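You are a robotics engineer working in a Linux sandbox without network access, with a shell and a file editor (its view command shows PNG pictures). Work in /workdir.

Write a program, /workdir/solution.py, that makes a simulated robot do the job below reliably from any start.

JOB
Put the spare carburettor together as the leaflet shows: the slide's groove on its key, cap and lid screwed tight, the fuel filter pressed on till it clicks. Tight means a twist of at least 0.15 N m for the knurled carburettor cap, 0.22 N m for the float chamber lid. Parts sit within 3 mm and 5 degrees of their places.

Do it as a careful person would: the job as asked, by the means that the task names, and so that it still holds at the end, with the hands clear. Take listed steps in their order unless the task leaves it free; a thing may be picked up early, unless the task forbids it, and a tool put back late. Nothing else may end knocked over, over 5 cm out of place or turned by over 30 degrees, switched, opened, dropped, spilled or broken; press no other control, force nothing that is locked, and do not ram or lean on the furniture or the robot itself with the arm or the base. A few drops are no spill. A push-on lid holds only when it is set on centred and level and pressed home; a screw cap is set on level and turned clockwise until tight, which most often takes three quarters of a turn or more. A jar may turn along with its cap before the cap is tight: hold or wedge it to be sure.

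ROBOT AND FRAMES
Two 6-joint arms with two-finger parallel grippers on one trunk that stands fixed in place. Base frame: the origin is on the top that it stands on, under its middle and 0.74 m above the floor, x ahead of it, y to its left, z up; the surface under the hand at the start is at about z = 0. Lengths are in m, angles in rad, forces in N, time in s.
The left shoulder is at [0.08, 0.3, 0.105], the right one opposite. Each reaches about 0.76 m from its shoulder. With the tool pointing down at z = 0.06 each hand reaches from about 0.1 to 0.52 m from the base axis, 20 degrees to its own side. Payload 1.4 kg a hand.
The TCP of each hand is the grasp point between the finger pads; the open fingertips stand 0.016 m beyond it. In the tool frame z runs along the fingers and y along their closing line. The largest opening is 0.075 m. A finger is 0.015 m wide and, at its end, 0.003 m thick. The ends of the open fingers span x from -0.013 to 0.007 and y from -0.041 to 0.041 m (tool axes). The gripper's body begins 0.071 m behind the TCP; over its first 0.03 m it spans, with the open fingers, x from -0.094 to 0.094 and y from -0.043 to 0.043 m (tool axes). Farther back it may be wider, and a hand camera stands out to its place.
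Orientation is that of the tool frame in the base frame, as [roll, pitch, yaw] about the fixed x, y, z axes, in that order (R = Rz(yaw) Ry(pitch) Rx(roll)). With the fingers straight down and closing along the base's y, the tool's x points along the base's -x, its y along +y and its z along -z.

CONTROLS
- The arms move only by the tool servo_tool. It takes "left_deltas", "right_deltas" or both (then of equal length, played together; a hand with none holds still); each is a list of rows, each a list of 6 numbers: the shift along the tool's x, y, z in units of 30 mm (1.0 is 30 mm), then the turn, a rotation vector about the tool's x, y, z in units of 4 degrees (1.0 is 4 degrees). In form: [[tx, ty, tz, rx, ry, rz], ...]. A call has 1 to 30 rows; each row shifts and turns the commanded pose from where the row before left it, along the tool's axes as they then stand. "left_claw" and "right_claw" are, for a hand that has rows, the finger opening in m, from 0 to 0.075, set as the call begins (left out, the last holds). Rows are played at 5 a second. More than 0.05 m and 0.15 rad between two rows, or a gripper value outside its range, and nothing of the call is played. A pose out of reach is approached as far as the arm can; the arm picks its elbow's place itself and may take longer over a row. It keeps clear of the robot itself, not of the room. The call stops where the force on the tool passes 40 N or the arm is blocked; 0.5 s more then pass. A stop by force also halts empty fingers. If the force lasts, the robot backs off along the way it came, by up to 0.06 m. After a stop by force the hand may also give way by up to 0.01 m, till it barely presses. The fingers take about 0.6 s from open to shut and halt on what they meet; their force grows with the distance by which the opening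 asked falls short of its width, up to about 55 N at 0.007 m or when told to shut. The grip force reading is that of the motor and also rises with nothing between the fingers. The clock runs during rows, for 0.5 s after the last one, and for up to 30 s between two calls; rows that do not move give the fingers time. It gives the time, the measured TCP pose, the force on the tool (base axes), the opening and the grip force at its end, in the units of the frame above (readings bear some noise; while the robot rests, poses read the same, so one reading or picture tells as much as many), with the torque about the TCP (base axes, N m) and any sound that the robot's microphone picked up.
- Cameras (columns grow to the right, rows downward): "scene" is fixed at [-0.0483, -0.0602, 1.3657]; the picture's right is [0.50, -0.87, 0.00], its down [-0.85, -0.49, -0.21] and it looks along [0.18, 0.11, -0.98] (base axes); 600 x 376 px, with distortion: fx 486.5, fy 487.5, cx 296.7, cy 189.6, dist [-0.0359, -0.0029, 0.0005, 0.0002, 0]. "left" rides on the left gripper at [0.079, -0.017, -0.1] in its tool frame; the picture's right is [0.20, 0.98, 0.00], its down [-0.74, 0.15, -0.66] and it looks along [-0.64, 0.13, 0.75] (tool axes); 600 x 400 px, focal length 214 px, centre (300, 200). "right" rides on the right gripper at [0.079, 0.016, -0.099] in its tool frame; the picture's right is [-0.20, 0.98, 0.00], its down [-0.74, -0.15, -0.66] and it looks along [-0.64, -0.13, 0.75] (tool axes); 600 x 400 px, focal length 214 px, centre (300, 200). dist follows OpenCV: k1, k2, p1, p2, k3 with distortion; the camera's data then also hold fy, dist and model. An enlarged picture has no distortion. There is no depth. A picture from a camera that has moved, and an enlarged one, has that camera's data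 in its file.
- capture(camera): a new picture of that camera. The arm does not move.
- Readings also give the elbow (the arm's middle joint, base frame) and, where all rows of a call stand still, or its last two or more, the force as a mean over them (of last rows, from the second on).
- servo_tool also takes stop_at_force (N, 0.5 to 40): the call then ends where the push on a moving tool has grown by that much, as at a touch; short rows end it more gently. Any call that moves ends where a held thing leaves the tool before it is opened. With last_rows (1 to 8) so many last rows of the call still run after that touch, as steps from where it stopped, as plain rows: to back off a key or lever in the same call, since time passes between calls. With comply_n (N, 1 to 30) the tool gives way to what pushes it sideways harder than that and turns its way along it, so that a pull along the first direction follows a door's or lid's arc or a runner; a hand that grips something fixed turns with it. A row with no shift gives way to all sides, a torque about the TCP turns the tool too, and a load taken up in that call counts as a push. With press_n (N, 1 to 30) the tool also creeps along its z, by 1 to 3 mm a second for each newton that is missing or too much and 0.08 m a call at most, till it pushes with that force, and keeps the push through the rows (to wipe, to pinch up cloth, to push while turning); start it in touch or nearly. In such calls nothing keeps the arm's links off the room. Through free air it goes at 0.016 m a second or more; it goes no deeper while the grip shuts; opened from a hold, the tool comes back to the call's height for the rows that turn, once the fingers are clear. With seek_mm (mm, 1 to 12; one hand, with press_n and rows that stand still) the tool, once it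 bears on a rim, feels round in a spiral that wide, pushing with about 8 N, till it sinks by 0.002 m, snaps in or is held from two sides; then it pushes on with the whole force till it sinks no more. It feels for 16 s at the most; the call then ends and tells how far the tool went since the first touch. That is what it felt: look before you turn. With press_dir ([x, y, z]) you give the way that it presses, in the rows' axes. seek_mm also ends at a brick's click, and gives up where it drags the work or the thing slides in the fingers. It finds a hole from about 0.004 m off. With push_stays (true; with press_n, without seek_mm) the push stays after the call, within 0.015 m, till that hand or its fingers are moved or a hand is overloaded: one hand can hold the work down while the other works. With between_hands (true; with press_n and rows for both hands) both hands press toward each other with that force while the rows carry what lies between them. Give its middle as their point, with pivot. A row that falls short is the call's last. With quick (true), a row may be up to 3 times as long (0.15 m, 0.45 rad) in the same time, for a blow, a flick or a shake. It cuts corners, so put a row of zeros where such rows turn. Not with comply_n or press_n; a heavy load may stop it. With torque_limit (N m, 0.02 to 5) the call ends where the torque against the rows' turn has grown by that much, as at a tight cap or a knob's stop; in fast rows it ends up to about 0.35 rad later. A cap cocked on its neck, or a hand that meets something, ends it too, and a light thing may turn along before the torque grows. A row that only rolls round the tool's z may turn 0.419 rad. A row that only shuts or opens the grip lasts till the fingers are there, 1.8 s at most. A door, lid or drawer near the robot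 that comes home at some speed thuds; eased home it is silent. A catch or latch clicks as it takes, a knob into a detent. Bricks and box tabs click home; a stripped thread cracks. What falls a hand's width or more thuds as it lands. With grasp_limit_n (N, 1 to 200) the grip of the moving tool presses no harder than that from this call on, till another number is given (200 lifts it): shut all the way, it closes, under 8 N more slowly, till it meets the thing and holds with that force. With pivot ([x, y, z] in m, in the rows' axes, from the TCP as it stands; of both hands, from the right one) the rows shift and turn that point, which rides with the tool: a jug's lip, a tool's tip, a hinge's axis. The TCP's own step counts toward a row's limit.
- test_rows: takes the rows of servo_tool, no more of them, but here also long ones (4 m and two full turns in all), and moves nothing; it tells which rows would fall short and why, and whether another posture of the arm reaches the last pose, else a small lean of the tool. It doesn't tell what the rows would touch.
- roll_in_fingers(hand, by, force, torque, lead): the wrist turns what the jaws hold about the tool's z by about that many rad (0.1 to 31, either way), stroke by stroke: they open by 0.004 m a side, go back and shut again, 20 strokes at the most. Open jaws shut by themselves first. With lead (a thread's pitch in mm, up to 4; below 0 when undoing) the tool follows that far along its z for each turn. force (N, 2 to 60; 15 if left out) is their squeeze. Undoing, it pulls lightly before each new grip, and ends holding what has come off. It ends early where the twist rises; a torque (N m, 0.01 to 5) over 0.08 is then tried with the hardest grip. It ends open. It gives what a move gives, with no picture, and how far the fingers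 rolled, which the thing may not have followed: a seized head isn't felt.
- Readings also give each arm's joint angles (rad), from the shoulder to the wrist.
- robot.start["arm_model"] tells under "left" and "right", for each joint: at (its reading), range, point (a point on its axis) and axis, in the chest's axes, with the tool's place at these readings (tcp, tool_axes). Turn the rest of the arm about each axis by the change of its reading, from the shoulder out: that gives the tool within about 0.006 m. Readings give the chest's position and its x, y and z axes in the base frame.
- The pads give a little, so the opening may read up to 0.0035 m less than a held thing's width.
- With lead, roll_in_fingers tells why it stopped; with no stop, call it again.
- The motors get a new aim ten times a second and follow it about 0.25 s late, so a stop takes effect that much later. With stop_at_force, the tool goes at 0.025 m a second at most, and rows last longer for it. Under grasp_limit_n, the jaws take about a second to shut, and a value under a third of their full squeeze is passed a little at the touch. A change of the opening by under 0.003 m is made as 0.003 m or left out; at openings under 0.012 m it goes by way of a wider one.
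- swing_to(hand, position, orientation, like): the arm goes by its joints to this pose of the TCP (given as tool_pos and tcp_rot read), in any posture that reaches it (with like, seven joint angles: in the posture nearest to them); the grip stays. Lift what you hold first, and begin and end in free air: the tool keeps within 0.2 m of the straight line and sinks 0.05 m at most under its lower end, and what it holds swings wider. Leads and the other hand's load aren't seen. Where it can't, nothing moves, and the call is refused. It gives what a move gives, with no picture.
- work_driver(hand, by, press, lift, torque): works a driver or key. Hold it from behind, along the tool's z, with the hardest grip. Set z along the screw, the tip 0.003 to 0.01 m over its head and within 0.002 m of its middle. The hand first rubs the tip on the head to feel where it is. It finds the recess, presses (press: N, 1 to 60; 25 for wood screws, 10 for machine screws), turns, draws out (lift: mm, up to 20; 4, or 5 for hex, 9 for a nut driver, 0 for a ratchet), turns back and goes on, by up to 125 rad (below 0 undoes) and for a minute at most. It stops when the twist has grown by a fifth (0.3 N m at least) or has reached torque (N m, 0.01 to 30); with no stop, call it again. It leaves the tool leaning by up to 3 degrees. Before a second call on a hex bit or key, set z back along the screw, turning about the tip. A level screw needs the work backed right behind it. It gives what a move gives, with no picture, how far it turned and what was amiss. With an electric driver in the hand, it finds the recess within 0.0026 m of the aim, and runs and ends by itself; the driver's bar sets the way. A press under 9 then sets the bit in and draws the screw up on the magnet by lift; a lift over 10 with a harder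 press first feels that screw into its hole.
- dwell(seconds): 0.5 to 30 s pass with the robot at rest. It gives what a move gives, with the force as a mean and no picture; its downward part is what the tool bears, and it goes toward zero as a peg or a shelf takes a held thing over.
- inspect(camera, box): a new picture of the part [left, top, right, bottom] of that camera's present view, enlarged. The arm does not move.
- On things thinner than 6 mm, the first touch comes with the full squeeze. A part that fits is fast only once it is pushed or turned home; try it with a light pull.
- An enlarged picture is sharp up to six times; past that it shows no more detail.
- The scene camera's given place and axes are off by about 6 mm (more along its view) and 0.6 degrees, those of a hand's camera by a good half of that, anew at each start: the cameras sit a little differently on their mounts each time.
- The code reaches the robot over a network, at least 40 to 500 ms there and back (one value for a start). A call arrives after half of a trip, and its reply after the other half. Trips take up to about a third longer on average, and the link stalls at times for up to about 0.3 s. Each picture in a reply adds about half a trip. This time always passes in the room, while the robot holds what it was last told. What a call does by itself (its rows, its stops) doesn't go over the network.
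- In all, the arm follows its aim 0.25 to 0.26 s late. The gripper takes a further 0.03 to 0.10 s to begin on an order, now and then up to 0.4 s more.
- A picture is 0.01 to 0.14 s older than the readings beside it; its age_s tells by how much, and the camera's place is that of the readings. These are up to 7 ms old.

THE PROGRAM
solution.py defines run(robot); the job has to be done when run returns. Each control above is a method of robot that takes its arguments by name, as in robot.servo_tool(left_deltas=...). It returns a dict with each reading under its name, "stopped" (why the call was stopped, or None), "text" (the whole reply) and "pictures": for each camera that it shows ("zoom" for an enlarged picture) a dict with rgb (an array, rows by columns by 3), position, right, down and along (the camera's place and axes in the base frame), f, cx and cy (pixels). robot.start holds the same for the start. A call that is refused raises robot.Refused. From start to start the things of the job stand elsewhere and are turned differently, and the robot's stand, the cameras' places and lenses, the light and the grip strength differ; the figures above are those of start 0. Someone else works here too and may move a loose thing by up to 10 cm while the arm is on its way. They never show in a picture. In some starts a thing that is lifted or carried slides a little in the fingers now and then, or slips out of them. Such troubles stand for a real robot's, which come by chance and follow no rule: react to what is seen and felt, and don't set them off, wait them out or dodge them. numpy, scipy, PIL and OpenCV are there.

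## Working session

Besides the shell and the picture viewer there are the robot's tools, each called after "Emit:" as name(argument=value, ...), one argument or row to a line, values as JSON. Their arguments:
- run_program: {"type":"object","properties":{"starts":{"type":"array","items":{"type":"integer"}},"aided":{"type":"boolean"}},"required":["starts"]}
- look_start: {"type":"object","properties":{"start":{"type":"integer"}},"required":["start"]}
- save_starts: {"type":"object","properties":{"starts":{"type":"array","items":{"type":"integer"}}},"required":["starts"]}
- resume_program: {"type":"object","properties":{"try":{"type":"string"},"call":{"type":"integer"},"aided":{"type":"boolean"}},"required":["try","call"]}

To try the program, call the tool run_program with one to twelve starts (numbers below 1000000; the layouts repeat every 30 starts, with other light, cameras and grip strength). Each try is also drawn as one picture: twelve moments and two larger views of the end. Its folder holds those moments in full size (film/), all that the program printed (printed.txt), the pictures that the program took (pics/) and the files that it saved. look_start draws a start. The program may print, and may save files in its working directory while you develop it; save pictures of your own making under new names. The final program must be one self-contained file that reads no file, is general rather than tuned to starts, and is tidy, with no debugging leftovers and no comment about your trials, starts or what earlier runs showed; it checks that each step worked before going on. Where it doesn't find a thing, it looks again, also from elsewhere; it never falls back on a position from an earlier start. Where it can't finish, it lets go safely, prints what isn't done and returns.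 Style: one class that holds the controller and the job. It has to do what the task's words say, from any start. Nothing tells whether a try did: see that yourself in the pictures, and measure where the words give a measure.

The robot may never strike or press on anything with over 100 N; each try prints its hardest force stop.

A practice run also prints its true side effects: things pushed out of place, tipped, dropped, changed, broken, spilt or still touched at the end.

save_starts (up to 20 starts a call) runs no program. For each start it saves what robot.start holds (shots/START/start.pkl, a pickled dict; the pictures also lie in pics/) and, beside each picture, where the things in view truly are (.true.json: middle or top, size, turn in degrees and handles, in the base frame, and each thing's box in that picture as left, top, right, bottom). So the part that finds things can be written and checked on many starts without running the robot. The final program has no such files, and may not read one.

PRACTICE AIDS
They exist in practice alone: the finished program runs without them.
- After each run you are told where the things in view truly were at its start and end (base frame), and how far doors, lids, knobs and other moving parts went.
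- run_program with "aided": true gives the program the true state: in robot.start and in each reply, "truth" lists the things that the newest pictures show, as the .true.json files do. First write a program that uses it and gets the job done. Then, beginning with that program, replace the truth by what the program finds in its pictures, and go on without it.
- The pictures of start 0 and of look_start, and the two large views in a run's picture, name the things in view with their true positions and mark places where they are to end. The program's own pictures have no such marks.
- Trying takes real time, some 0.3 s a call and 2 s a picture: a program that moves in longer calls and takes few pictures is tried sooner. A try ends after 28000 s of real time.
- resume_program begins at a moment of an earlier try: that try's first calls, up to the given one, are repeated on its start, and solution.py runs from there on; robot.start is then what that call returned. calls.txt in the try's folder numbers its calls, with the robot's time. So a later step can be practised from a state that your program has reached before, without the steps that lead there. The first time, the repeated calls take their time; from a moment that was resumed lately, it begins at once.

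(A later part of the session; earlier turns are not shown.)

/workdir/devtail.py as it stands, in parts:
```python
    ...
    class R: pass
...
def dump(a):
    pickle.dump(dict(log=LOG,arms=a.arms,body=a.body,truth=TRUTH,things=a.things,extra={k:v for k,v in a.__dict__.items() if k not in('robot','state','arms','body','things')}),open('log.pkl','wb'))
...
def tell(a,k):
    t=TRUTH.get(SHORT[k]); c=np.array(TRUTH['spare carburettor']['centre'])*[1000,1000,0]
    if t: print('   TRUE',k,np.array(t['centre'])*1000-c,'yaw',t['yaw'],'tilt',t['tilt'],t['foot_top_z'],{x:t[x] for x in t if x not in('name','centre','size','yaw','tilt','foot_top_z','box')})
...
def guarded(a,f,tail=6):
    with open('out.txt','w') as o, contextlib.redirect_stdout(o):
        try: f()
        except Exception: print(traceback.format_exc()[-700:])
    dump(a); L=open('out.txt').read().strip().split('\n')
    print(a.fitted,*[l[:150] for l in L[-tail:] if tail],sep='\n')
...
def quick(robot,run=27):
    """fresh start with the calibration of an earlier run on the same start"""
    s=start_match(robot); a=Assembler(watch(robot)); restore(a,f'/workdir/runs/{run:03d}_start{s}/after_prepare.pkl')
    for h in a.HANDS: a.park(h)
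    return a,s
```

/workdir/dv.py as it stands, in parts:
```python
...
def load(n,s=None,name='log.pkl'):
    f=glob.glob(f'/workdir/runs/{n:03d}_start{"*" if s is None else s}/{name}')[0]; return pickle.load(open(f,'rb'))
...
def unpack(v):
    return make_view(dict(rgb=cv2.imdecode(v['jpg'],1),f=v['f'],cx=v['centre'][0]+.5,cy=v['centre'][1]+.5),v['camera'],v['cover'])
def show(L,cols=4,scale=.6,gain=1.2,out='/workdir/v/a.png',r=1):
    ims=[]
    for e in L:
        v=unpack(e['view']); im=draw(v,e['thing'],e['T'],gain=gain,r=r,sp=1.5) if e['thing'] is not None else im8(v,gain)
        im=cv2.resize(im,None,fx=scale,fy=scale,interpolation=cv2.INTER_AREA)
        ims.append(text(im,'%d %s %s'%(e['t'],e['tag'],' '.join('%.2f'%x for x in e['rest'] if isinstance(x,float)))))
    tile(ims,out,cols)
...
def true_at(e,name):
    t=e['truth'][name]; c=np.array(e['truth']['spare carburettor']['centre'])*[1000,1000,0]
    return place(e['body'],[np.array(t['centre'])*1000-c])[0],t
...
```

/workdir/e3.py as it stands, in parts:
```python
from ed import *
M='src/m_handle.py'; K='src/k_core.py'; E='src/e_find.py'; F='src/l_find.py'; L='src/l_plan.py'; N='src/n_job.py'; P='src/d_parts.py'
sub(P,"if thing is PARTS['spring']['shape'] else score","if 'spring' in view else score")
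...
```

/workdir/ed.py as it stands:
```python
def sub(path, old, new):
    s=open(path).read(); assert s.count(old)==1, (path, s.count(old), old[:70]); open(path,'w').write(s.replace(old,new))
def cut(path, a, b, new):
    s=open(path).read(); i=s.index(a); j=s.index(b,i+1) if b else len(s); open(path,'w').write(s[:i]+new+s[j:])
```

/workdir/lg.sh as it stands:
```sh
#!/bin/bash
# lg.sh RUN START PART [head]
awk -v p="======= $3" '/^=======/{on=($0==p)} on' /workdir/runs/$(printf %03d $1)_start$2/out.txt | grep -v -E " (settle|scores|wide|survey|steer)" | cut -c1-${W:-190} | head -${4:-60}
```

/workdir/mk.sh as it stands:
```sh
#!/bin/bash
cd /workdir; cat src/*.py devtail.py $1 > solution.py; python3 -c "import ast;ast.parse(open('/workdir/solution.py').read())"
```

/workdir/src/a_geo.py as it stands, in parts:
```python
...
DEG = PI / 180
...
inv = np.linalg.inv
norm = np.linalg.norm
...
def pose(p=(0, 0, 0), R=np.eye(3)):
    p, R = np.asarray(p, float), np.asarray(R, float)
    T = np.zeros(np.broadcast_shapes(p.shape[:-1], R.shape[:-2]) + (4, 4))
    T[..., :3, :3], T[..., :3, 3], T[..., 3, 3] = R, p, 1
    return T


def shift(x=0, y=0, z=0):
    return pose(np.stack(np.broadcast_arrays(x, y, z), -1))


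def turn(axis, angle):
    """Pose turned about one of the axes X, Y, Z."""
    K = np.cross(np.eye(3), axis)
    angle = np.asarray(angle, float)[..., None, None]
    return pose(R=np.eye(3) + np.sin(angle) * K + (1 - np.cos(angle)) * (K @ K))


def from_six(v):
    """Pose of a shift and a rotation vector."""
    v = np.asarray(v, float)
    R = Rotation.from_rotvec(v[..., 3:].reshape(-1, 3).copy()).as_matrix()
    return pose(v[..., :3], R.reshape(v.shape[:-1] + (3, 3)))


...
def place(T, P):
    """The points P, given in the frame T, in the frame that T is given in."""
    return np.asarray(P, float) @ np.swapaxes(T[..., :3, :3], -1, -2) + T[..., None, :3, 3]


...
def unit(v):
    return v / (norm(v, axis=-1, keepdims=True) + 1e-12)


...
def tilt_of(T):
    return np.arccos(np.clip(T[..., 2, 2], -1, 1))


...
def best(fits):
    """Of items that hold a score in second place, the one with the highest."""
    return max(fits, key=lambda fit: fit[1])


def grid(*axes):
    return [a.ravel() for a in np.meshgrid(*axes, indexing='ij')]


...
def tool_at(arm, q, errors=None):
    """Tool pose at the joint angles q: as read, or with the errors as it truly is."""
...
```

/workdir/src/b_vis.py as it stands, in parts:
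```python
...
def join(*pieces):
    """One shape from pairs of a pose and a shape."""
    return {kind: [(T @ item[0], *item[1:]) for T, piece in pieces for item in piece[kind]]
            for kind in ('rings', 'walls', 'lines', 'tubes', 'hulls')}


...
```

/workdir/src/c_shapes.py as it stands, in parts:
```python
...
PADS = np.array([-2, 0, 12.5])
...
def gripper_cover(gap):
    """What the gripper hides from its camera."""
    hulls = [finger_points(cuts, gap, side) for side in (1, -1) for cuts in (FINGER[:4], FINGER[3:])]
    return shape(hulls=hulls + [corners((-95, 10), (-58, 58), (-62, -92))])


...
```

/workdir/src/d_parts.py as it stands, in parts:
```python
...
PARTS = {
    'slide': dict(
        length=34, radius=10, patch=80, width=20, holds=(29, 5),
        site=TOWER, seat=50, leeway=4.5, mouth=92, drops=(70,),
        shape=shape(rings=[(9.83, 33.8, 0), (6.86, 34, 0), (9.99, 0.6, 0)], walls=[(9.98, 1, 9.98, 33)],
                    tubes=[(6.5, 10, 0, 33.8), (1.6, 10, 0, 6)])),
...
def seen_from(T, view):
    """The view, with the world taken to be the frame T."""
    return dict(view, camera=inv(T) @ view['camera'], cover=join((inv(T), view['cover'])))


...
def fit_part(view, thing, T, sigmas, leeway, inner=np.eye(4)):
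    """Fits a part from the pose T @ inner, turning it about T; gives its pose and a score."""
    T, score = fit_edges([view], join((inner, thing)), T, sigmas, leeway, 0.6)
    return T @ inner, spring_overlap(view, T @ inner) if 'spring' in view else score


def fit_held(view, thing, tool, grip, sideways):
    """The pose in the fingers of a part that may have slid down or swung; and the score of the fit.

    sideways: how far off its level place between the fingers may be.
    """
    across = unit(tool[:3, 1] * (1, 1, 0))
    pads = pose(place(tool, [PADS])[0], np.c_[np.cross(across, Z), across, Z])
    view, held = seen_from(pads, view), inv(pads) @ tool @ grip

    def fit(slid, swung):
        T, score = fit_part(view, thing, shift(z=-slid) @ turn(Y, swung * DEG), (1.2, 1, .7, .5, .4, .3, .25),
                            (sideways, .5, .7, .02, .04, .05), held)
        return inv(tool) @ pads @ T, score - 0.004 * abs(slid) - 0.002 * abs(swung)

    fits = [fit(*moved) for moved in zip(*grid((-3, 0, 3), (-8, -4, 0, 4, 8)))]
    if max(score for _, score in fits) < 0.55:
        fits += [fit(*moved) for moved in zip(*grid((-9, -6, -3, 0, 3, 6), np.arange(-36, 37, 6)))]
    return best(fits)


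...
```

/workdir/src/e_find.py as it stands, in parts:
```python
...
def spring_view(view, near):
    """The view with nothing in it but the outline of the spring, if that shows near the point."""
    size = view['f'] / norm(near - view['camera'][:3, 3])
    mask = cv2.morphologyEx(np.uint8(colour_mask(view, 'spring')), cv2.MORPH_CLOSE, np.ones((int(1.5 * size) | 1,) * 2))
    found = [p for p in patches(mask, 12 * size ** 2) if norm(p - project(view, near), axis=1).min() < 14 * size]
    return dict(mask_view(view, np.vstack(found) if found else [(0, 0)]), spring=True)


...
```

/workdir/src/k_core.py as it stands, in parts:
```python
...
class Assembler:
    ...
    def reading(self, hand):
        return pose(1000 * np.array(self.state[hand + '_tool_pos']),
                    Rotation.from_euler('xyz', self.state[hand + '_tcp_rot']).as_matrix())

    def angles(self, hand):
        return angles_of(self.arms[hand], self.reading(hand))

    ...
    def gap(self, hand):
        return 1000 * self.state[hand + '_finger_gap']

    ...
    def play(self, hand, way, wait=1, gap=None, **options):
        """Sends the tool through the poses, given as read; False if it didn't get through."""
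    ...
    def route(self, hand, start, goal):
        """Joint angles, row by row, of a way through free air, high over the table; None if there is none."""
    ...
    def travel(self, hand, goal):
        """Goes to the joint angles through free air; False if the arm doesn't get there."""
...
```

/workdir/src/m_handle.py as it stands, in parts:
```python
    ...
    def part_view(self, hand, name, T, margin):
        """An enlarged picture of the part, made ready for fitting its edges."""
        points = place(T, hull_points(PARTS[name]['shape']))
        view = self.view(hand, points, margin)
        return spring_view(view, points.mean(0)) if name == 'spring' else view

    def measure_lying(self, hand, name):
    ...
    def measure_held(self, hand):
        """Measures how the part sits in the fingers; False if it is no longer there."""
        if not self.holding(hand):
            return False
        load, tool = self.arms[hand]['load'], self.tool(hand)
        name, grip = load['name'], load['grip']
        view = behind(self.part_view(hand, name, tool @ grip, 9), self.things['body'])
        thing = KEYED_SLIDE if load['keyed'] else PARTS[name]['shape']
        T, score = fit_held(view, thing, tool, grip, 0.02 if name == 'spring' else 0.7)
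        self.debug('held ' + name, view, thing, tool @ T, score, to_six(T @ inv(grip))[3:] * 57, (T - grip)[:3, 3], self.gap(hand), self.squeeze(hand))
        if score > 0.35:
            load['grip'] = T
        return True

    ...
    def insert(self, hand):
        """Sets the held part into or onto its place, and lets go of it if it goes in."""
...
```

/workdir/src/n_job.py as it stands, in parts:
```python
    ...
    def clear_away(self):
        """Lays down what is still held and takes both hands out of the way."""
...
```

View /workdir/v/a.png

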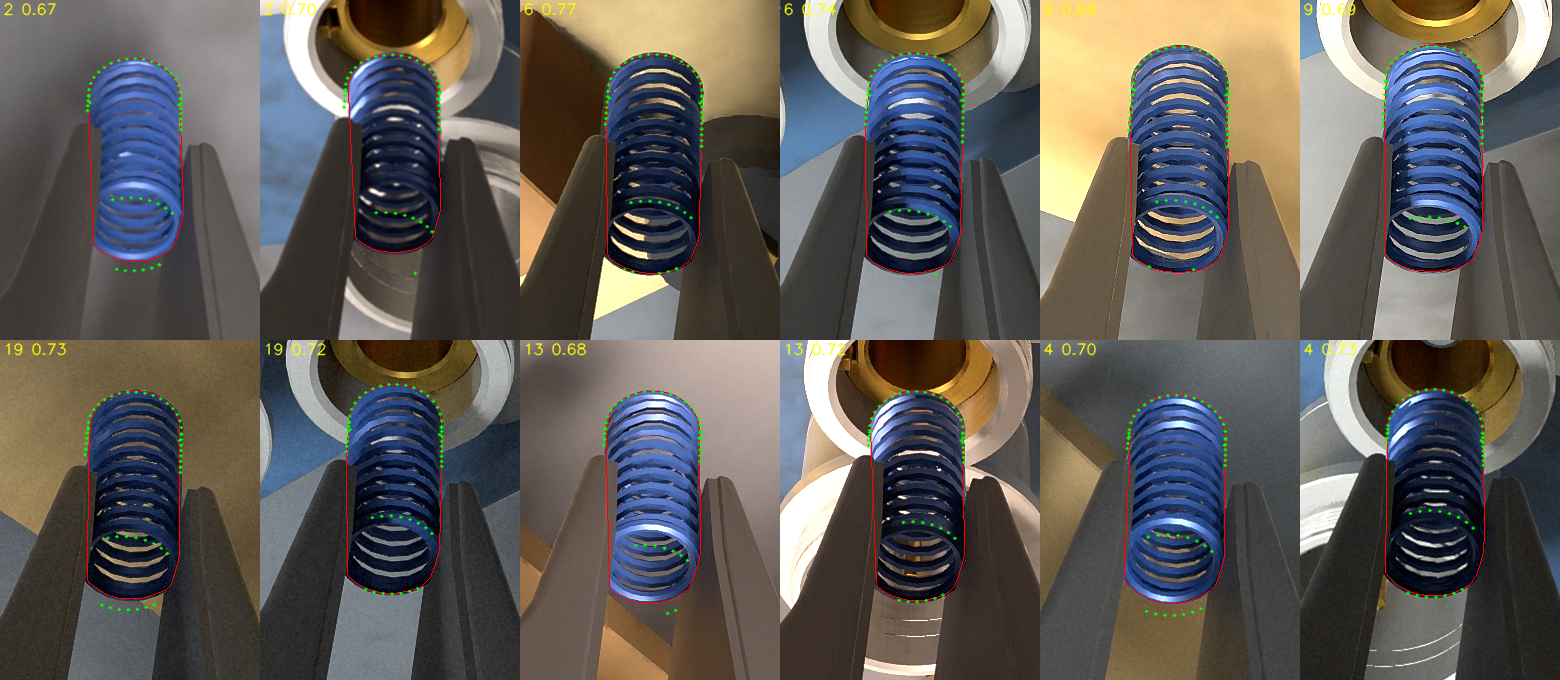

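```bash
cd /workdir && cat > t47.py <<'E'
from dv import *
SH='slide spring'
def cases():
    C=[]
    for run in (42,32,29):
      for f in sorted(glob.glob(f'runs/{run:03d}_start*/log.pkl')):
        s=int(f.split('start')[1].split('/')[0]); body=None; n=0
        for e in pickle.load(open(f,'rb'))['log']:
            if e['tag']=='body' and e['T'] is not None: body=e['T']@shift(z=-75)
            if e['tag']=='lying spring': n=0
            if e['tag']=='held spring' and SH in e['truth']:
                n+=1
                h=min(e['tools'],key=lambda h:norm((e['tools'][h]-e['T'])[:3,3])); tool=e['tools'][h]
                if n==1:
                    g=inv(tool)@e['T']; g0=pose(g[:3,3]-e['rest'][2],from_six(np.r_[0,0,0,-e['rest'][1]/57])[:3,:3]@g[:3,:3]); es=[]
                if n<=3: es.append(dict(view=e['view'],tool=tool,gap=e['gaps'][h],body=e['body']))
                if n==3:
                    t=e['truth'][SH]; c=np.array(e['truth']['spare carburettor']['centre'])*[1000,1000,0]
                    C.append(dict(run=run,s=s,g0=g0,es=es,body=body,true=np.array(t['centre'])*1000-c,tilt=t['tilt'],old=e['T'])); break
    return C
if not os.path.exists('c47.pkl'): pickle.dump(cases(),open('c47.pkl','wb'))
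C=pickle.load(open('c47.pkl','rb'))
for c in C:
    for e in c['es']:
        e['v']=spring_view(unpack(e['view']),place(e['tool']@c['g0'],[13*Z])[0])
thing=PARTS['spring']['shape']
def fit_held2(view,tool,grip,leeway,starts):
    across = unit(tool[:3, 1] * (1, 1, 0))
    pads = pose(place(tool, [PADS])[0], np.c_[np.cross(across, Z), across, Z])
    view, held = seen_from(pads, view), inv(pads) @ tool @ grip
    def fit(slid, swung):
        T, score = fit_part(view, thing, shift(z=-slid) @ turn(Y, swung * DEG), (1.2, 1, .7, .5, .4, .3, .25), leeway, held)
        return inv(tool) @ pads @ T, score - 0.004 * abs(slid) - 0.002 * abs(swung)
    return best([fit(*m) for m in zip(*grid(*starts))])
def ev(wide,leeway,starts,show=False):
    E=[]
    for c in C:
        g=c['g0']; gs=[]
        for e in c['es']:
            v=dict(e['v'],cover=join((e['tool'],gripper_cover(e['gap']+wide))))
            g,sc=fit_held2(v,e['tool'],g,leeway,starts); gs.append(g)
        tool=e['tool']; T=inv(c['body'])@tool@g; y=unit((inv(c['body'])@tool)[:3,1]*(1,1,0)); R=np.array([np.cross(y,Z),y,Z])
        E.append([*(R@(place(T,[13*Z])[0]-c['true'])),tilt_of(T)/DEG-c['tilt'],tilt_of(inv(g)@c['g0'])/DEG,norm((gs[1]-gs[2])[:3,3]),sc])
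        if show: print(c['run'],c['s'],np.array(E[-1]).round(1),'from pick',(g-c['g0'])[:3,3].round(1))
    E=np.array(E); print(wide,leeway,starts,'\n   mean',E.mean(0),'sd',E.std(0),'max',np.abs(E).max(0))
if __name__=='__main__':
    S=((-3,0,3),(0,))
    ev(0,(.02,.5,.7,.02,.04,.05),((-3,0,3),(-8,-4,0,4,8)))
    ev(3,(.02,.5,.7,.02,.04,.05),S)
    ev(3,(.7,.5,.7,.02,.04,.05),S)
    ev(3,(.7,.5,.7,.005,.002,.05),S,True)
    ev(3,(.02,.5,.7,.005,.002,.05),S)
E
time python3 t47.py
```

```text
0 (0.02, 0.5, 0.7, 0.02, 0.04, 0.05) ((-3, 0, 3), (-8, -4, 0, 4, 8)) 
   mean [-0.02 -0.04  0.37 -0.13  2.73  1.    0.71] sd [0.81 0.36 1.21 2.77 2.36 1.1  0.03] max [ 1.95  0.85  4.14  6.89 10.02  3.55  0.77]
3 (0.02, 0.5, 0.7, 0.02, 0.04, 0.05) ((-3, 0, 3), (0,)) 
   mean [ 0.51  0.06 -0.55 -0.38  1.34  0.12  0.9 ] sd [0.81 0.35 1.05 0.98 1.22 0.14 0.03] max [2.05 0.82 2.6  3.39 7.12 0.75 0.94]
3 (0.7, 0.5, 0.7, 0.02, 0.04, 0.05) ((-3, 0, 3), (0,)) 
   mean [ 0.31 -0.01 -0.22 -0.07  1.18  0.37  0.91] sd [1.12 0.38 1.36 1.07 1.17 0.47 0.03] max [3.19 0.87 5.54 2.8  6.97 2.29 0.94]
42 0 [-0.6 -0.6  0.2 -0.7  0.9  1.   0.8] from pick [ 0.2 -0.4 -0.8]
42 1 [ 0.9 -0.5 -0.9 -0.6  0.2  0.3  0.9] from pick [-0.5 -0.  -0.7]
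42 11 [-0.4  0.1  0.6 -0.6  0.2  0.2  0.9] from pick [-1.1 -0.3 -0.7]
42 12 [ 0.6 -0.3 -1.  -0.2  0.3  0.3  0.9] from pick [-0.5 -0.2  0.3]
42 13 [ 0.6  0.4 -0.1 -0.6  0.1  0.3  0.9] from pick [-0.  -0.1  0.9]
42 15 [ 0.3  0.2 -0.2  0.1  0.9  0.3  0.9] from pick [ 0.3  0.1 -0.7]
42 16 [-0.6  0.4  1.2 -0.   0.1  0.1  0.9] from pick [ 2.  -0.1 -2.8]
42 19 [-0.3 -0.5  0.2  0.3  0.4  0.2  0.9] from pick [ 0.4 -0.1  0.1]
42 2 [ 1.   0.2 -0.5 -0.3  0.   0.6  0.9] from pick [-0.1 -0.2  0.7]
42 4 [ 0.8  0.  -0.8 -0.5  0.3  0.1  0.9] from pick [-0.2  0.1  0.3]
42 6 [ 0.2  0.3 -0.1 -0.2  0.6  0.1  0.9] from pick [ 0.1 -0.2 -0.4]
42 9 [ 0.6  0.1 -0.6 -1.2  0.9  0.2  0.9] from pick [ 1.4 -0.2 -1.7]
32 32 [ 0.  -0.7 -0.6  0.5  0.2  0.2  0.9] from pick [-0.6 -0.2  0.1]
32 33 [ 0.7 -0.3 -1.3 -0.8  0.3  0.4  0.9] from pick [ 0.7 -0.  -1.9]
32 37 [ 0.9  0.3 -1.3 -0.4  0.4  0.4  0.9] from pick [-0.4 -0.   1.6]
32 38 [-0.6 -0.2  0.8  0.1  0.2  0.3  0.9] from pick [ 0.6 -0.1 -1.2]
32 40 [-1.2 -0.3  2.1  0.3  0.3  1.9  0.8] from pick [ 1.4 -0.2 -3.4]
32 43 [ 0.3  0.1  0.  -0.8  0.1  0.2  0.9] from pick [-0.4  0.   0.1]
32 46 [-0.   0.   0.3  0.   0.5  0.2  0.9] from pick [ 1.   0.2 -0.5]
32 47 [ 0.5 -0.3 -1.4  0.1  0.1  0.3  0.9] from pick [ 1.1 -0.1 -2. ]
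32 48 [ 0.6  0.5 -0.7 -0.3  0.1  0.3  0.9] from pick [ 1.   0.  -1.1]
29 1 [ 0.4  0.1 -0.9  0.4  0.5  0.2  0.9] from pick [ 1.2 -0.4 -1.4]
29 11 [-0.6  0.2  0.7  1.5  0.5  0.2  0.9] from pick [ 1.4 -0.2 -0.5]
29 12 [-0.1 -0.   0.7 -0.9  0.9  0.5  0.9] from pick [ 0.8  0.3 -0.4]
29 13 [ 1.  -0.  -2.   0.5  0.3  1.3  0.9] from pick [ 0.2 -0.   2.1]
29 15 [ 0.1 -0.6 -0.5  0.4  0.1  0.3  0.9] from pick [ 0.3 -0.1  0.2]
29 16 [ 0.3  0.3 -0.4 -0.6  0.   0.1  0.9] from pick [ 0.5  0.3 -0.6]
29 19 [-1.2 -0.1  1.1 -0.8  0.3  0.5  0.9] from pick [-0.3 -0.2 -1.1]
29 2 [ 0.8  0.2 -0.7 -0.2  0.4  0.2  0.9] from pick [-1.7  0.  -0.4]
29 4 [ 0.1 -0.2  0.5  0.3  0.1  0.5  0.9] from pick [-0.6  0.1  0.1]
29 6 [-0.   0.  -0.5 -0.2  0.1  0.2  0.9] from pick [ 0.7 -0.  -0.5]
29 9 [-1.3 -0.2  0.4 -0.3  0.   0.3  0.9] from pick [ 1.6 -0.1 -3.2]
3 (0.7, 0.5, 0.7, 0.005, 0.002, 0.05) ((-3, 0, 3), (0,)) 
   mean [ 0.12 -0.05 -0.19 -0.18  0.33  0.38  0.91] sd [0.65 0.3  0.87 0.54 0.27 0.36 0.03] max [1.28 0.68 2.14 1.48 0.95 1.86 0.94]
3 (0.02, 0.5, 0.7, 0.005, 0.002, 0.05) ((-3, 0, 3), (0,)) 
   mean [ 0.52  0.05 -0.62 -0.22  0.37  0.08  0.89] sd [0.88 0.38 1.2  0.53 0.23 0.09 0.03] max [2.46 0.92 2.81 1.37 0.96 0.5  0.93]
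real	0m59.491s
user	0m56.575s
sys	0m1.719s
```

```bash
cd /workdir && python3 - <<'E'
from ed import *
D='src/d_parts.py'; M='src/m_handle.py'
cut(D,"def fit_held(view, thing, tool, grip, sideways):","    across = unit(",'''def fit_held(view, thing, tool, grip):
    """The pose in the fingers of a part that may have slid down or swung; and the score of the fit.

    The spring's bare outline hardly tells a swing from a change of distance, so it is taken to keep its lean.
    """
    leans, swings, good = ((.005, .002), (0,), 0.75) if 'spring' in view else ((.02, .04), (-8, -4, 0, 4, 8), 0.55)
''')
sub(D,"(sideways, .5, .7, .02, .04, .05), held)","(.7, .5, .7, *leans, .05), held)")
sub(D,"zip(*grid((-3, 0, 3), (-8, -4, 0, 4, 8)))]\n    if max(score for _, score in fits) < 0.55:","zip(*grid((-3, 0, 3), swings))]\n    if best(fits)[1] < good:")
sub(D,"drops=(70,),","drops=(70, 72),")
sub(M,"fit_held(view, thing, tool, grip, 0.02 if name == 'spring' else 0.7)","fit_held(view, thing, tool, grip)")
sub(M,'''        return spring_view(view, points.mean(0)) if name == 'spring' else view
''','''        if name == 'spring':  # its outline is filled in across the fingers' edges
            view = spring_view(dict(view, cover=join((self.tool(hand), gripper_cover(self.gap(hand) + 3)))), points.mean(0))
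        return view
''')
E
W=170 ./lg.sh 42 19 slide 70 | sed -n 8,22p; python3 - <<'E'
import sys; sys.path.insert(0,'/workdir')
from dv import *
L=[e for e in load(42,19)['log'] if 104<=e['t']<=185 and e['tag']!='survey']
for e in L:
    t=e['truth']['throttle slide']; print(e['t'],e['tag'],place(e['T'],[17*Z])[0],tilt_of(e['T'])/DEG,true_at(e,'throttle slide')[0],t['tilt'])
show(L,cols=4,scale=.55,r=.8)
E
```

```text
   76 #21 held slide 0.69 [0.   0.01 0.11] [ 0.04 -0.   -0.07] 18.90 50.90
  104 #31 spot 0.78 slide [160.31  40.02  10.51] 87.42
  104 #31 plan slide left [180.  50.] 2 -2.00 -0.45 (array([160., 140.,   0.]), array([0., 0., 1.]))
  154 #37 lying slide 0.07 [ 0.21 -6.67  2.18 -1.44 -0.58  0.07]
  183 #48 spot 0.71 slide [80.8  93.41 15.  ] 85.87
  190 #50 spot 0.72 slide [80.78 96.03 11.39] 86.22
  190 #50 plan slide left [180.  85.] 3 -4.47 0.18 (array([162.95,  23.26,  10.  ]), array([-0.17,  0.98,  0.  ]))
  244 #56 lying slide 0.71 [-0.93 -0.9  -1.63  0.54  1.87 -0.01]
  247 #59 lying slide 0.74 [ 0.33 -0.34  0.7  -0.04 -0.3   0.  ]
  254 #63 grip 18.90 51.50
  257 #65 held slide 0.70 [ 0.02 -1.39  0.46] [ 0.18 -0.17 -0.12] 18.90 50.40
  264 #67 held slide 0.68 [ 0.01  0.2  -0.04] [0.02 0.09 0.01] 18.90 51.00
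  292 #78 spot 0.74 slide [160.68  39.07  10.65] 87.25
  292 #78 plan slide left [180.  50.] 2 -2.00 -0.45 (array([160., 140.,   0.]), array([0., 0., 1.]))
  342 #84 lying slide 0.75 [-2.28  0.02 -1.04  0.59  2.98  0.  ]
153.9 lying slide [165.58  42.91   8.94] 87.0691787941299 [80.56 86.92 10.  ] 90
182.7 spot [80.78 96.03 11.39] 85.87222804243018 [81.03 97.91 10.  ] 89
```

View /workdir/v/a.png

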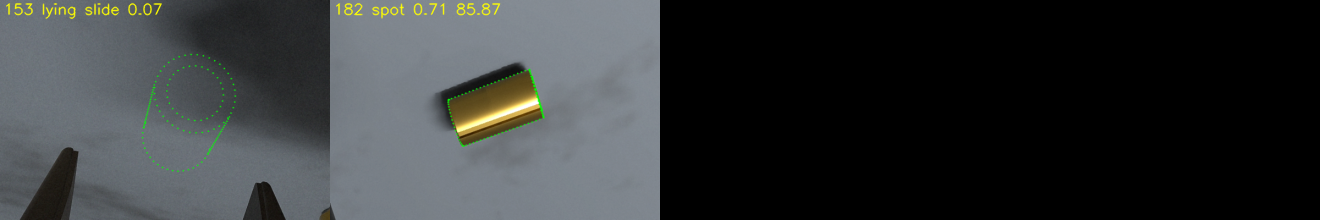

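```bash
cd /workdir && cat > x12.py <<'E'
def dropper(a,names,seed):
    rng=np.random.default_rng(seed); done=set(); travel=a.travel
    def t(hand,goal):
        arm=a.arms[hand]; load=arm['load']
        if load and load['name'] in names and load['name'] not in done:
            done.add(load['name']); way=a.route(hand,a.angles(hand),goal)
            if way is not None:
                k=int(rng.random()*0.9*len(way)); arm['aim']=a.reading(hand)
                a.play(hand,tool_at(arm,way[:k+1]),wait=1); a.play(hand,[],wait=3,gap=a.gap(hand)+5); a.play(hand,[],wait=8,gap=0)
                a.view(hand); a.robot.capture(camera='scene'); print('DROPPED',load['name'],place(inv(a.body),[a.tool(hand)[:3,3]])[0]); tell(a,load['name'])
                return False
        return travel(hand,goal)
    a.travel=t
def run(robot):
    a,s=quick(robot,29); dropper(a,DROP,s+SEED)
    def f():
        for n in PARTS:
            if n not in DO: continue
            print('=======',n); BUDGET[0]=CALLS[0]+LIMIT.get(n,330)
            try: a.fit(n); tell(a,n)
            except (Trouble,RuntimeError) as e:
                print('TROUBLE',e); tell(a,n); BUDGET[0]+=200; a.clear_away(); a.things.pop(n,None); a.fitted.append(n)
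        BUDGET[0]+=200; a.clear_away()
    guarded(a,f,0)
SEED=0; LIMIT=dict(needle=30)
DROP=DO=('needle','cap','float','washer','lid')
E
./mk.sh x12.py
```

```text
(no output)
```

Emit:
run_program(
  starts=[1,4,6,11,12,16],
  aided=true,
)

```text
start 1: the program crashed; ended at 1241 s after 533 calls; force stops 0; side effects: none; picture: runs/043_start1/film.png
truly, at the start (base frame, m): spare carburettor middle [0.235, 0.027, 0.046], turned -90.0 degrees; throttle slide middle [0.242, 0.366, 0.026], turned -124.0 degrees; slide spring middle [0.39, 0.193, 0.013], turned 37.0 degrees; brass float middle [0.14, -0.191, 0.018], turned 129.0 degrees; red fibre washer middle [0.25, -0.283, 0.018], turned -90.0 degrees; knurled carburettor cap middle [0.335, 0.174, 0.013], turned 56.0 degrees; float chamber lid middle [0.178, -0.264, 0.018], turned -86.0 degrees; fuel filter middle [0.285, -0.097, 0.01], turned 102.0 degrees; float parts board middle [0.295, -0.238, 0.01], turned -90.0 degrees; slide parts board middle [0.244, 0.347, 0.023], turned -78.0 degrees; carburettor leaflet middle [0.517, -0.027, 0.133], turned -91.0 degrees
truly, at the end (base frame, m): spare carburettor middle [0.235, 0.027, 0.046], turned -90.0 degrees; throttle slide middle [0.242, 0.366, 0.026], turned -124.0 degrees; slide spring middle [0.39, 0.193, 0.013], turned 37.0 degrees; brass float middle [0.235, -0.004, 0.05], turned 155.0 degrees; red fibre washer middle [0.235, -0.005, 0.063], turned -141.0 degrees; knurled carburettor cap middle [0.235, 0.057, 0.096], turned 15.0 degrees; float chamber lid middle [0.178, -0.264, 0.018], turned -86.0 degrees; fuel filter middle [0.288, -0.103, 0.01], turned 11.0 degrees; slide parts board middle [0.244, 0.347, 0.023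], turned -78.0 degrees; float parts board middle [0.295, -0.238, 0.01], turned -90.0 degrees; carburettor leaflet middle [0.517, -0.027, 0.133], turned -91.0 degrees
Traceback (most recent call last):
  File "solution.py", line 1987, in run
    guarded(a,f,0)
    ~~~~~~~^^^^^^^
  File "solution.py", line 1930, in guarded
    dump(a); L=open('out.txt').read().strip().split('\n')
    ~~~~^^^
  File "solution.py", line 1875, in dump
    pickle.dump(dict(log=LOG,arms=a.arms,body=a.body,truth=TRUTH,things=a.things,extra={k:v for k,v in a.__dict__.items() if k not in('robot','state','arms','body','things')}),open('log.pkl','wb'))
    ~~~~~~~~~~~^^^^^^^^^^^^^^^^^^^^^^^^^^^^^^^^^^^^^^^^^^^^^^^^^^^^^^^^^^^^^^^^^^^^^^^^^^^^^^^^^^^^^^^^^^^^^^^^^^^^^^^^^^^^^^^^^^^^^^^^^^^^^^^^^^^^^^^^^^^^^^^^^^^^^^^^^^^^^^^^^^^^^^^^^^^^^^^^^^^^^^
AttributeError: Can't get local object 'dropper.<locals>.t'

start 4: the program crashed; ended at 764 s after 332 calls; force stops 0; side effects: none; picture: runs/043_start4/film.png
truly, at the start (base frame, m): spare carburettor middle [0.285, 0.077, 0.046], turned -90.0 degrees; throttle slide middle [0.411, 0.209, 0.017], turned 27.0 degrees; jet needle middle [0.385, 0.297, 0.033], turned -90.0 degrees; slide spring middle [0.223, 0.287, 0.013], turned -99.0 degrees; brass float middle [0.266, -0.058, 0.018], turned -120.0 degrees; red fibre washer middle [0.273, -0.251, 0.018], turned -84.0 degrees; knurled carburettor cap middle [0.468, 0.38, 0.013], turned 13.0 degrees; float chamber lid middle [0.486, -0.221, 0.013], turned 141.0 degrees; fuel filter middle [0.305, -0.326, 0.01], turned 47.0 degrees; slide parts board middle [0.345, 0.342, 0.023], turned -90.0 degrees; float parts board middle [0.313, -0.202, 0.01], turned -84.0 degrees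; carburettor leaflet middle [0.609, 0.089, 0.133], turned -95.0 degrees
truly, at the end (base frame, m): spare carburettor middle [0.288, 0.078, 0.046], turned -93.0 degrees; throttle slide middle [0.398, 0.132, 0.017], turned 25.0 degrees; jet needle middle [0.381, -0.052, 0.004], turned -31.0 degrees; slide spring middle [0.223, 0.287, 0.013], turned -99.0 degrees; brass float middle [0.287, 0.047, 0.05], turned 68.0 degrees; red fibre washer middle [0.285, -0.236, 0.015], turned -65.0 degrees; knurled carburettor cap middle [0.29, 0.108, 0.096], turned -94.0 degrees; float chamber lid middle [0.287, 0.046, 0.076], turned 160.0 degrees; fuel filter middle [0.305, -0.326, 0.01], turned 47.0 degrees; slide parts board middle [0.345, 0.342, 0.023], turned -90.0 degrees; float parts board middle [0.313, -0.202, 0.01], turned -84.0 degrees; carburettor leaflet middle [0.609, 0.089, 0.133], turned -95.0 degrees
Traceback (most recent call last):
  File "solution.py", line 1987, in run
    guarded(a,f,0)
    ~~~~~~~^^^^^^^
  File "solution.py", line 1930, in guarded
    dump(a); L=open('out.txt').read().strip().split('\n')
    ~~~~^^^
  File "solution.py", line 1875, in dump
    pickle.dump(dict(log=LOG,arms=a.arms,body=a.body,truth=TRUTH,things=a.things,extra={k:v for k,v in a.__dict__.items() if k not in('robot','state','arms','body','things')}),open('log.pkl','wb'))
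    ~~~~~~~~~~~^^^^^^^^^^^^^^^^^^^^^^^^^^^^^^^^^^^^^^^^^^^^^^^^^^^^^^^^^^^^^^^^^^^^^^^^^^^^^^^^^^^^^^^^^^^^^^^^^^^^^^^^^^^^^^^^^^^^^^^^^^^^^^^^^^^^^^^^^^^^^^^^^^^^^^^^^^^^^^^^^^^^^^^^^^^^^^^^^^^^^^
AttributeError: Can't get local object 'dropper.<locals>.t'

start 6: the program crashed; ended at 1397 s after 548 calls; force stops 0; side effects: none; picture: runs/043_start6/film.png
truly, at the start (base frame, m): spare carburettor middle [0.285, 0.027, 0.046], turned -90.0 degrees; throttle slide middle [0.325, 0.398, 0.026], turned 42.0 degrees; jet needle middle [0.364, 0.303, 0.033], turned -87.0 degrees; slide spring middle [0.349, 0.341, 0.022], turned 41.0 degrees; brass float middle [0.266, -0.381, 0.018], turned 174.0 degrees; red fibre washer middle [0.3, -0.283, 0.018], turned -90.0 degrees; knurled carburettor cap middle [0.405, 0.32, 0.022], turned -109.0 degrees; float chamber lid middle [0.391, -0.229, 0.022], turned -105.0 degrees; fuel filter middle [0.22, -0.278, 0.01], turned 101.0 degrees; float parts board middle [0.345, -0.238, 0.01], turned -90.0 degrees; slide parts board middle [0.322, 0.346, 0.023], turned -87.0 degrees; carburettor leaflet middle [0.586, -0.101, 0.133], turned -94.0 degrees
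truly, at the end (base frame, m): spare carburettor middle [0.285, 0.027, 0.046], turned -90.0 degrees; throttle slide middle [0.325, 0.398, 0.026], turned 42.0 degrees; jet needle middle [0.331, 0.166, 0.004], turned -101.0 degrees; slide spring middle [0.349, 0.341, 0.022], turned 41.0 degrees; knurled carburettor cap middle [0.408, -0.021, 0.012], turned -100.0 degrees; float chamber lid middle [0.285, -0.005, 0.076], turned -12.0 degrees; fuel filter middle [0.22, -0.278, 0.01], turned 101.0 degrees; slide parts board middle [0.322, 0.346, 0.023], turned -87.0 degrees; float parts board middle [0.345, -0.238, 0.01], turned -90.0 degrees; carburettor leaflet middle [0.586, -0.101, 0.133], turned -94.0 degrees
Traceback (most recent call last):
  File "solution.py", line 1987, in run
    guarded(a,f,0)
    ~~~~~~~^^^^^^^
  File "solution.py", line 1930, in guarded
    dump(a); L=open('out.txt').read().strip().split('\n')
    ~~~~^^^
  File "solution.py", line 1875, in dump
    pickle.dump(dict(log=LOG,arms=a.arms,body=a.body,truth=TRUTH,things=a.things,extra={k:v for k,v in a.__dict__.items() if k not in('robot','state','arms','body','things')}),open('log.pkl','wb'))
    ~~~~~~~~~~~^^^^^^^^^^^^^^^^^^^^^^^^^^^^^^^^^^^^^^^^^^^^^^^^^^^^^^^^^^^^^^^^^^^^^^^^^^^^^^^^^^^^^^^^^^^^^^^^^^^^^^^^^^^^^^^^^^^^^^^^^^^^^^^^^^^^^^^^^^^^^^^^^^^^^^^^^^^^^^^^^^^^^^^^^^^^^^^^^^^^^^
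AttributeError: Can't get local object 'dropper.<locals>.t'

start 11: the program crashed; ended at 997 s after 439 calls; force stops 0; side effects: none; picture: runs/043_start11/film.png
truly, at the start (base frame, m): spare carburettor middle [0.285, -0.073, 0.046], turned -90.0 degrees; throttle slide middle [0.283, 0.299, 0.026], turned -175.0 degrees; jet needle middle [0.372, 0.167, 0.033], turned -94.0 degrees; slide spring middle [0.355, 0.204, 0.022], turned 65.0 degrees; brass float middle [0.238, -0.199, 0.018], turned 16.0 degrees; red fibre washer middle [0.3, -0.383, 0.018], turned -90.0 degrees; knurled carburettor cap middle [0.493, 0.259, 0.013], turned -99.0 degrees; float chamber lid middle [0.461, -0.193, 0.013], turned 77.0 degrees; fuel filter middle [0.364, -0.463, 0.01], turned -29.0 degrees; float parts board middle [0.345, -0.338, 0.01], turned -90.0 degrees; slide parts board middle [0.335, 0.215, 0.023], turned -94.0 degrees; carburettor leaflet middle [0.625, -0.079, 0.133], turned -90.0 degrees
truly, at the end (base frame, m): spare carburettor middle [0.285, -0.073, 0.046], turned -90.0 degrees; throttle slide middle [0.283, 0.299, 0.026], turned -175.0 degrees; jet needle middle [0.366, 0.072, 0.004], turned 179.0 degrees; slide spring middle [0.355, 0.204, 0.022], turned 65.0 degrees; brass float middle [0.285, -0.105, 0.05], turned 4.0 degrees; red fibre washer middle [0.304, -0.376, 0.018], turned -86.0 degrees; knurled carburettor cap middle [0.285, -0.043, 0.096], turned -173.0 degrees; float chamber lid middle [0.285, -0.105, 0.076], turned -31.0 degrees; fuel filter middle [0.364, -0.463, 0.01], turned -29.0 degrees; float parts board middle [0.345, -0.338, 0.01], turned -90.0 degrees; slide parts board middle [0.335, 0.215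, 0.023], turned -94.0 degrees; carburettor leaflet middle [0.625, -0.079, 0.133], turned -90.0 degrees
Traceback (most recent call last):
  File "solution.py", line 1987, in run
    guarded(a,f,0)
    ~~~~~~~^^^^^^^
  File "solution.py", line 1930, in guarded
    dump(a); L=open('out.txt').read().strip().split('\n')
    ~~~~^^^
  File "solution.py", line 1875, in dump
    pickle.dump(dict(log=LOG,arms=a.arms,body=a.body,truth=TRUTH,things=a.things,extra={k:v for k,v in a.__dict__.items() if k not in('robot','state','arms','body','things')}),open('log.pkl','wb'))
    ~~~~~~~~~~~^^^^^^^^^^^^^^^^^^^^^^^^^^^^^^^^^^^^^^^^^^^^^^^^^^^^^^^^^^^^^^^^^^^^^^^^^^^^^^^^^^^^^^^^^^^^^^^^^^^^^^^^^^^^^^^^^^^^^^^^^^^^^^^^^^^^^^^^^^^^^^^^^^^^^^^^^^^^^^^^^^^^^^^^^^^^^^^^^^^^^^
AttributeError: Can't get local object 'dropper.<locals>.t'

start 12: the program crashed; ended at 1556 s after 641 calls; force stops 0; side effects: none; picture: runs/043_start12/film.png
truly, at the start (base frame, m): spare carburettor middle [0.185, 0.027, 0.046], turned -90.0 degrees; throttle slide middle [0.194, 0.337, 0.026], turned -42.0 degrees; slide spring middle [0.376, 0.296, 0.013], turned -67.0 degrees; brass float middle [0.337, -0.165, 0.027], turned 125.0 degrees; red fibre washer middle [0.2, -0.283, 0.018], turned -90.0 degrees; knurled carburettor cap middle [0.288, 0.228, 0.022], turned -94.0 degrees; float chamber lid middle [0.153, -0.393, 0.013], turned -30.0 degrees; fuel filter middle [0.209, -0.175, 0.019], turned -62.0 degrees; float parts board middle [0.245, -0.238, 0.01], turned -90.0 degrees; slide parts board middle [0.22, 0.312, 0.023], turned -90.0 degrees; carburettor leaflet middle [0.488, -0.037, 0.133], turned -90.0 degrees
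truly, at the end (base frame, m): spare carburettor middle [0.185, 0.027, 0.046], turned -90.0 degrees; throttle slide middle [0.194, 0.337, 0.026], turned -42.0 degrees; slide spring middle [0.376, 0.296, 0.013], turned -67.0 degrees; brass float middle [0.186, -0.005, 0.05], turned 91.0 degrees; red fibre washer middle [0.185, -0.005, 0.063], turned -14.0 degrees; knurled carburettor cap middle [0.185, 0.057, 0.096], turned 143.0 degrees; float chamber lid middle [0.221, -0.318, 0.021], turned -28.0 degrees; fuel filter middle [0.209, -0.177, 0.019], turned -78.0 degrees; slide parts board middle [0.221, 0.313, 0.023], turned -90.0 degrees; float parts board middle [0.245, -0.238, 0.01], turned -90.0 degrees; carburettor leaflet middle [0.488, -0.037, 0.133], turned -90.0 degrees
Traceback (most recent call last):
  File "solution.py", line 1987, in run
    guarded(a,f,0)
    ~~~~~~~^^^^^^^
  File "solution.py", line 1930, in guarded
    dump(a); L=open('out.txt').read().strip().split('\n')
    ~~~~^^^
  File "solution.py", line 1875, in dump
    pickle.dump(dict(log=LOG,arms=a.arms,body=a.body,truth=TRUTH,things=a.things,extra={k:v for k,v in a.__dict__.items() if k not in('robot','state','arms','body','things')}),open('log.pkl','wb'))
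    ~~~~~~~~~~~^^^^^^^^^^^^^^^^^^^^^^^^^^^^^^^^^^^^^^^^^^^^^^^^^^^^^^^^^^^^^^^^^^^^^^^^^^^^^^^^^^^^^^^^^^^^^^^^^^^^^^^^^^^^^^^^^^^^^^^^^^^^^^^^^^^^^^^^^^^^^^^^^^^^^^^^^^^^^^^^^^^^^^^^^^^^^^^^^^^^^^
AttributeError: Can't get local object 'dropper.<locals>.t'

start 16: the program crashed; ended at 992 s after 498 calls; force stops 0; side effects: none; picture: runs/043_start16/film.png
truly, at the start (base frame, m): spare carburettor middle [0.285, -0.023, 0.046], turned -90.0 degrees; throttle slide middle [0.215, 0.191, 0.017], turned 71.0 degrees; jet needle middle [0.385, 0.197, 0.033], turned -90.0 degrees; slide spring middle [0.279, 0.379, 0.013], turned -172.0 degrees; brass float middle [0.274, -0.207, 0.027], turned 170.0 degrees; red fibre washer middle [0.296, -0.326, 0.018], turned -85.0 degrees; knurled carburettor cap middle [0.389, 0.341, 0.022], turned 98.0 degrees; float chamber lid middle [0.195, -0.358, 0.013], turned 134.0 degrees; fuel filter middle [0.488, -0.163, 0.01], turned 80.0 degrees; slide parts board middle [0.345, 0.242, 0.023], turned -90.0 degrees; float parts board middle [0.337, -0.278, 0.01], turned -85.0 degrees; carburettor leaflet middle [0.63, -0.04, 0.133], turned -91.0 degrees
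truly, at the end (base frame, m): spare carburettor middle [0.285, -0.023, 0.046], turned -90.0 degrees; throttle slide middle [0.215, 0.191, 0.017], turned 71.0 degrees; jet needle middle [0.261, 0.134, 0.004], turned -119.0 degrees; slide spring middle [0.279, 0.379, 0.013], turned -172.0 degrees; brass float middle [0.286, -0.055, 0.05], turned 144.0 degrees; red fibre washer middle [0.286, -0.054, 0.063], turned -65.0 degrees; knurled carburettor cap middle [0.285, 0.007, 0.096], turned 39.0 degrees; float chamber lid middle [0.285, -0.055, 0.077], turned 116.0 degrees; fuel filter middle [0.488, -0.163, 0.01], turned 80.0 degrees; float parts board middle [0.337, -0.278, 0.01], turned -85.0 degrees; slide parts board middle [0.345, 0.242, 0.023], turned -90.0 degrees
Traceback (most recent call last):
  File "solution.py", line 1987, in run
    guarded(a,f,0)
    ~~~~~~~^^^^^^^
  File "solution.py", line 1930, in guarded
    dump(a); L=open('out.txt').read().strip().split('\n')
    ~~~~^^^
  File "solution.py", line 1875, in dump
    pickle.dump(dict(log=LOG,arms=a.arms,body=a.body,truth=TRUTH,things=a.things,extra={k:v for k,v in a.__dict__.items() if k not in('robot','state','arms','body','things')}),open('log.pkl','wb'))
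    ~~~~~~~~~~~^^^^^^^^^^^^^^^^^^^^^^^^^^^^^^^^^^^^^^^^^^^^^^^^^^^^^^^^^^^^^^^^^^^^^^^^^^^^^^^^^^^^^^^^^^^^^^^^^^^^^^^^^^^^^^^^^^^^^^^^^^^^^^^^^^^^^^^^^^^^^^^^^^^^^^^^^^^^^^^^^^^^^^^^^^^^^^^^^^^^^^
AttributeError: Can't get local object 'dropper.<locals>.t'
```

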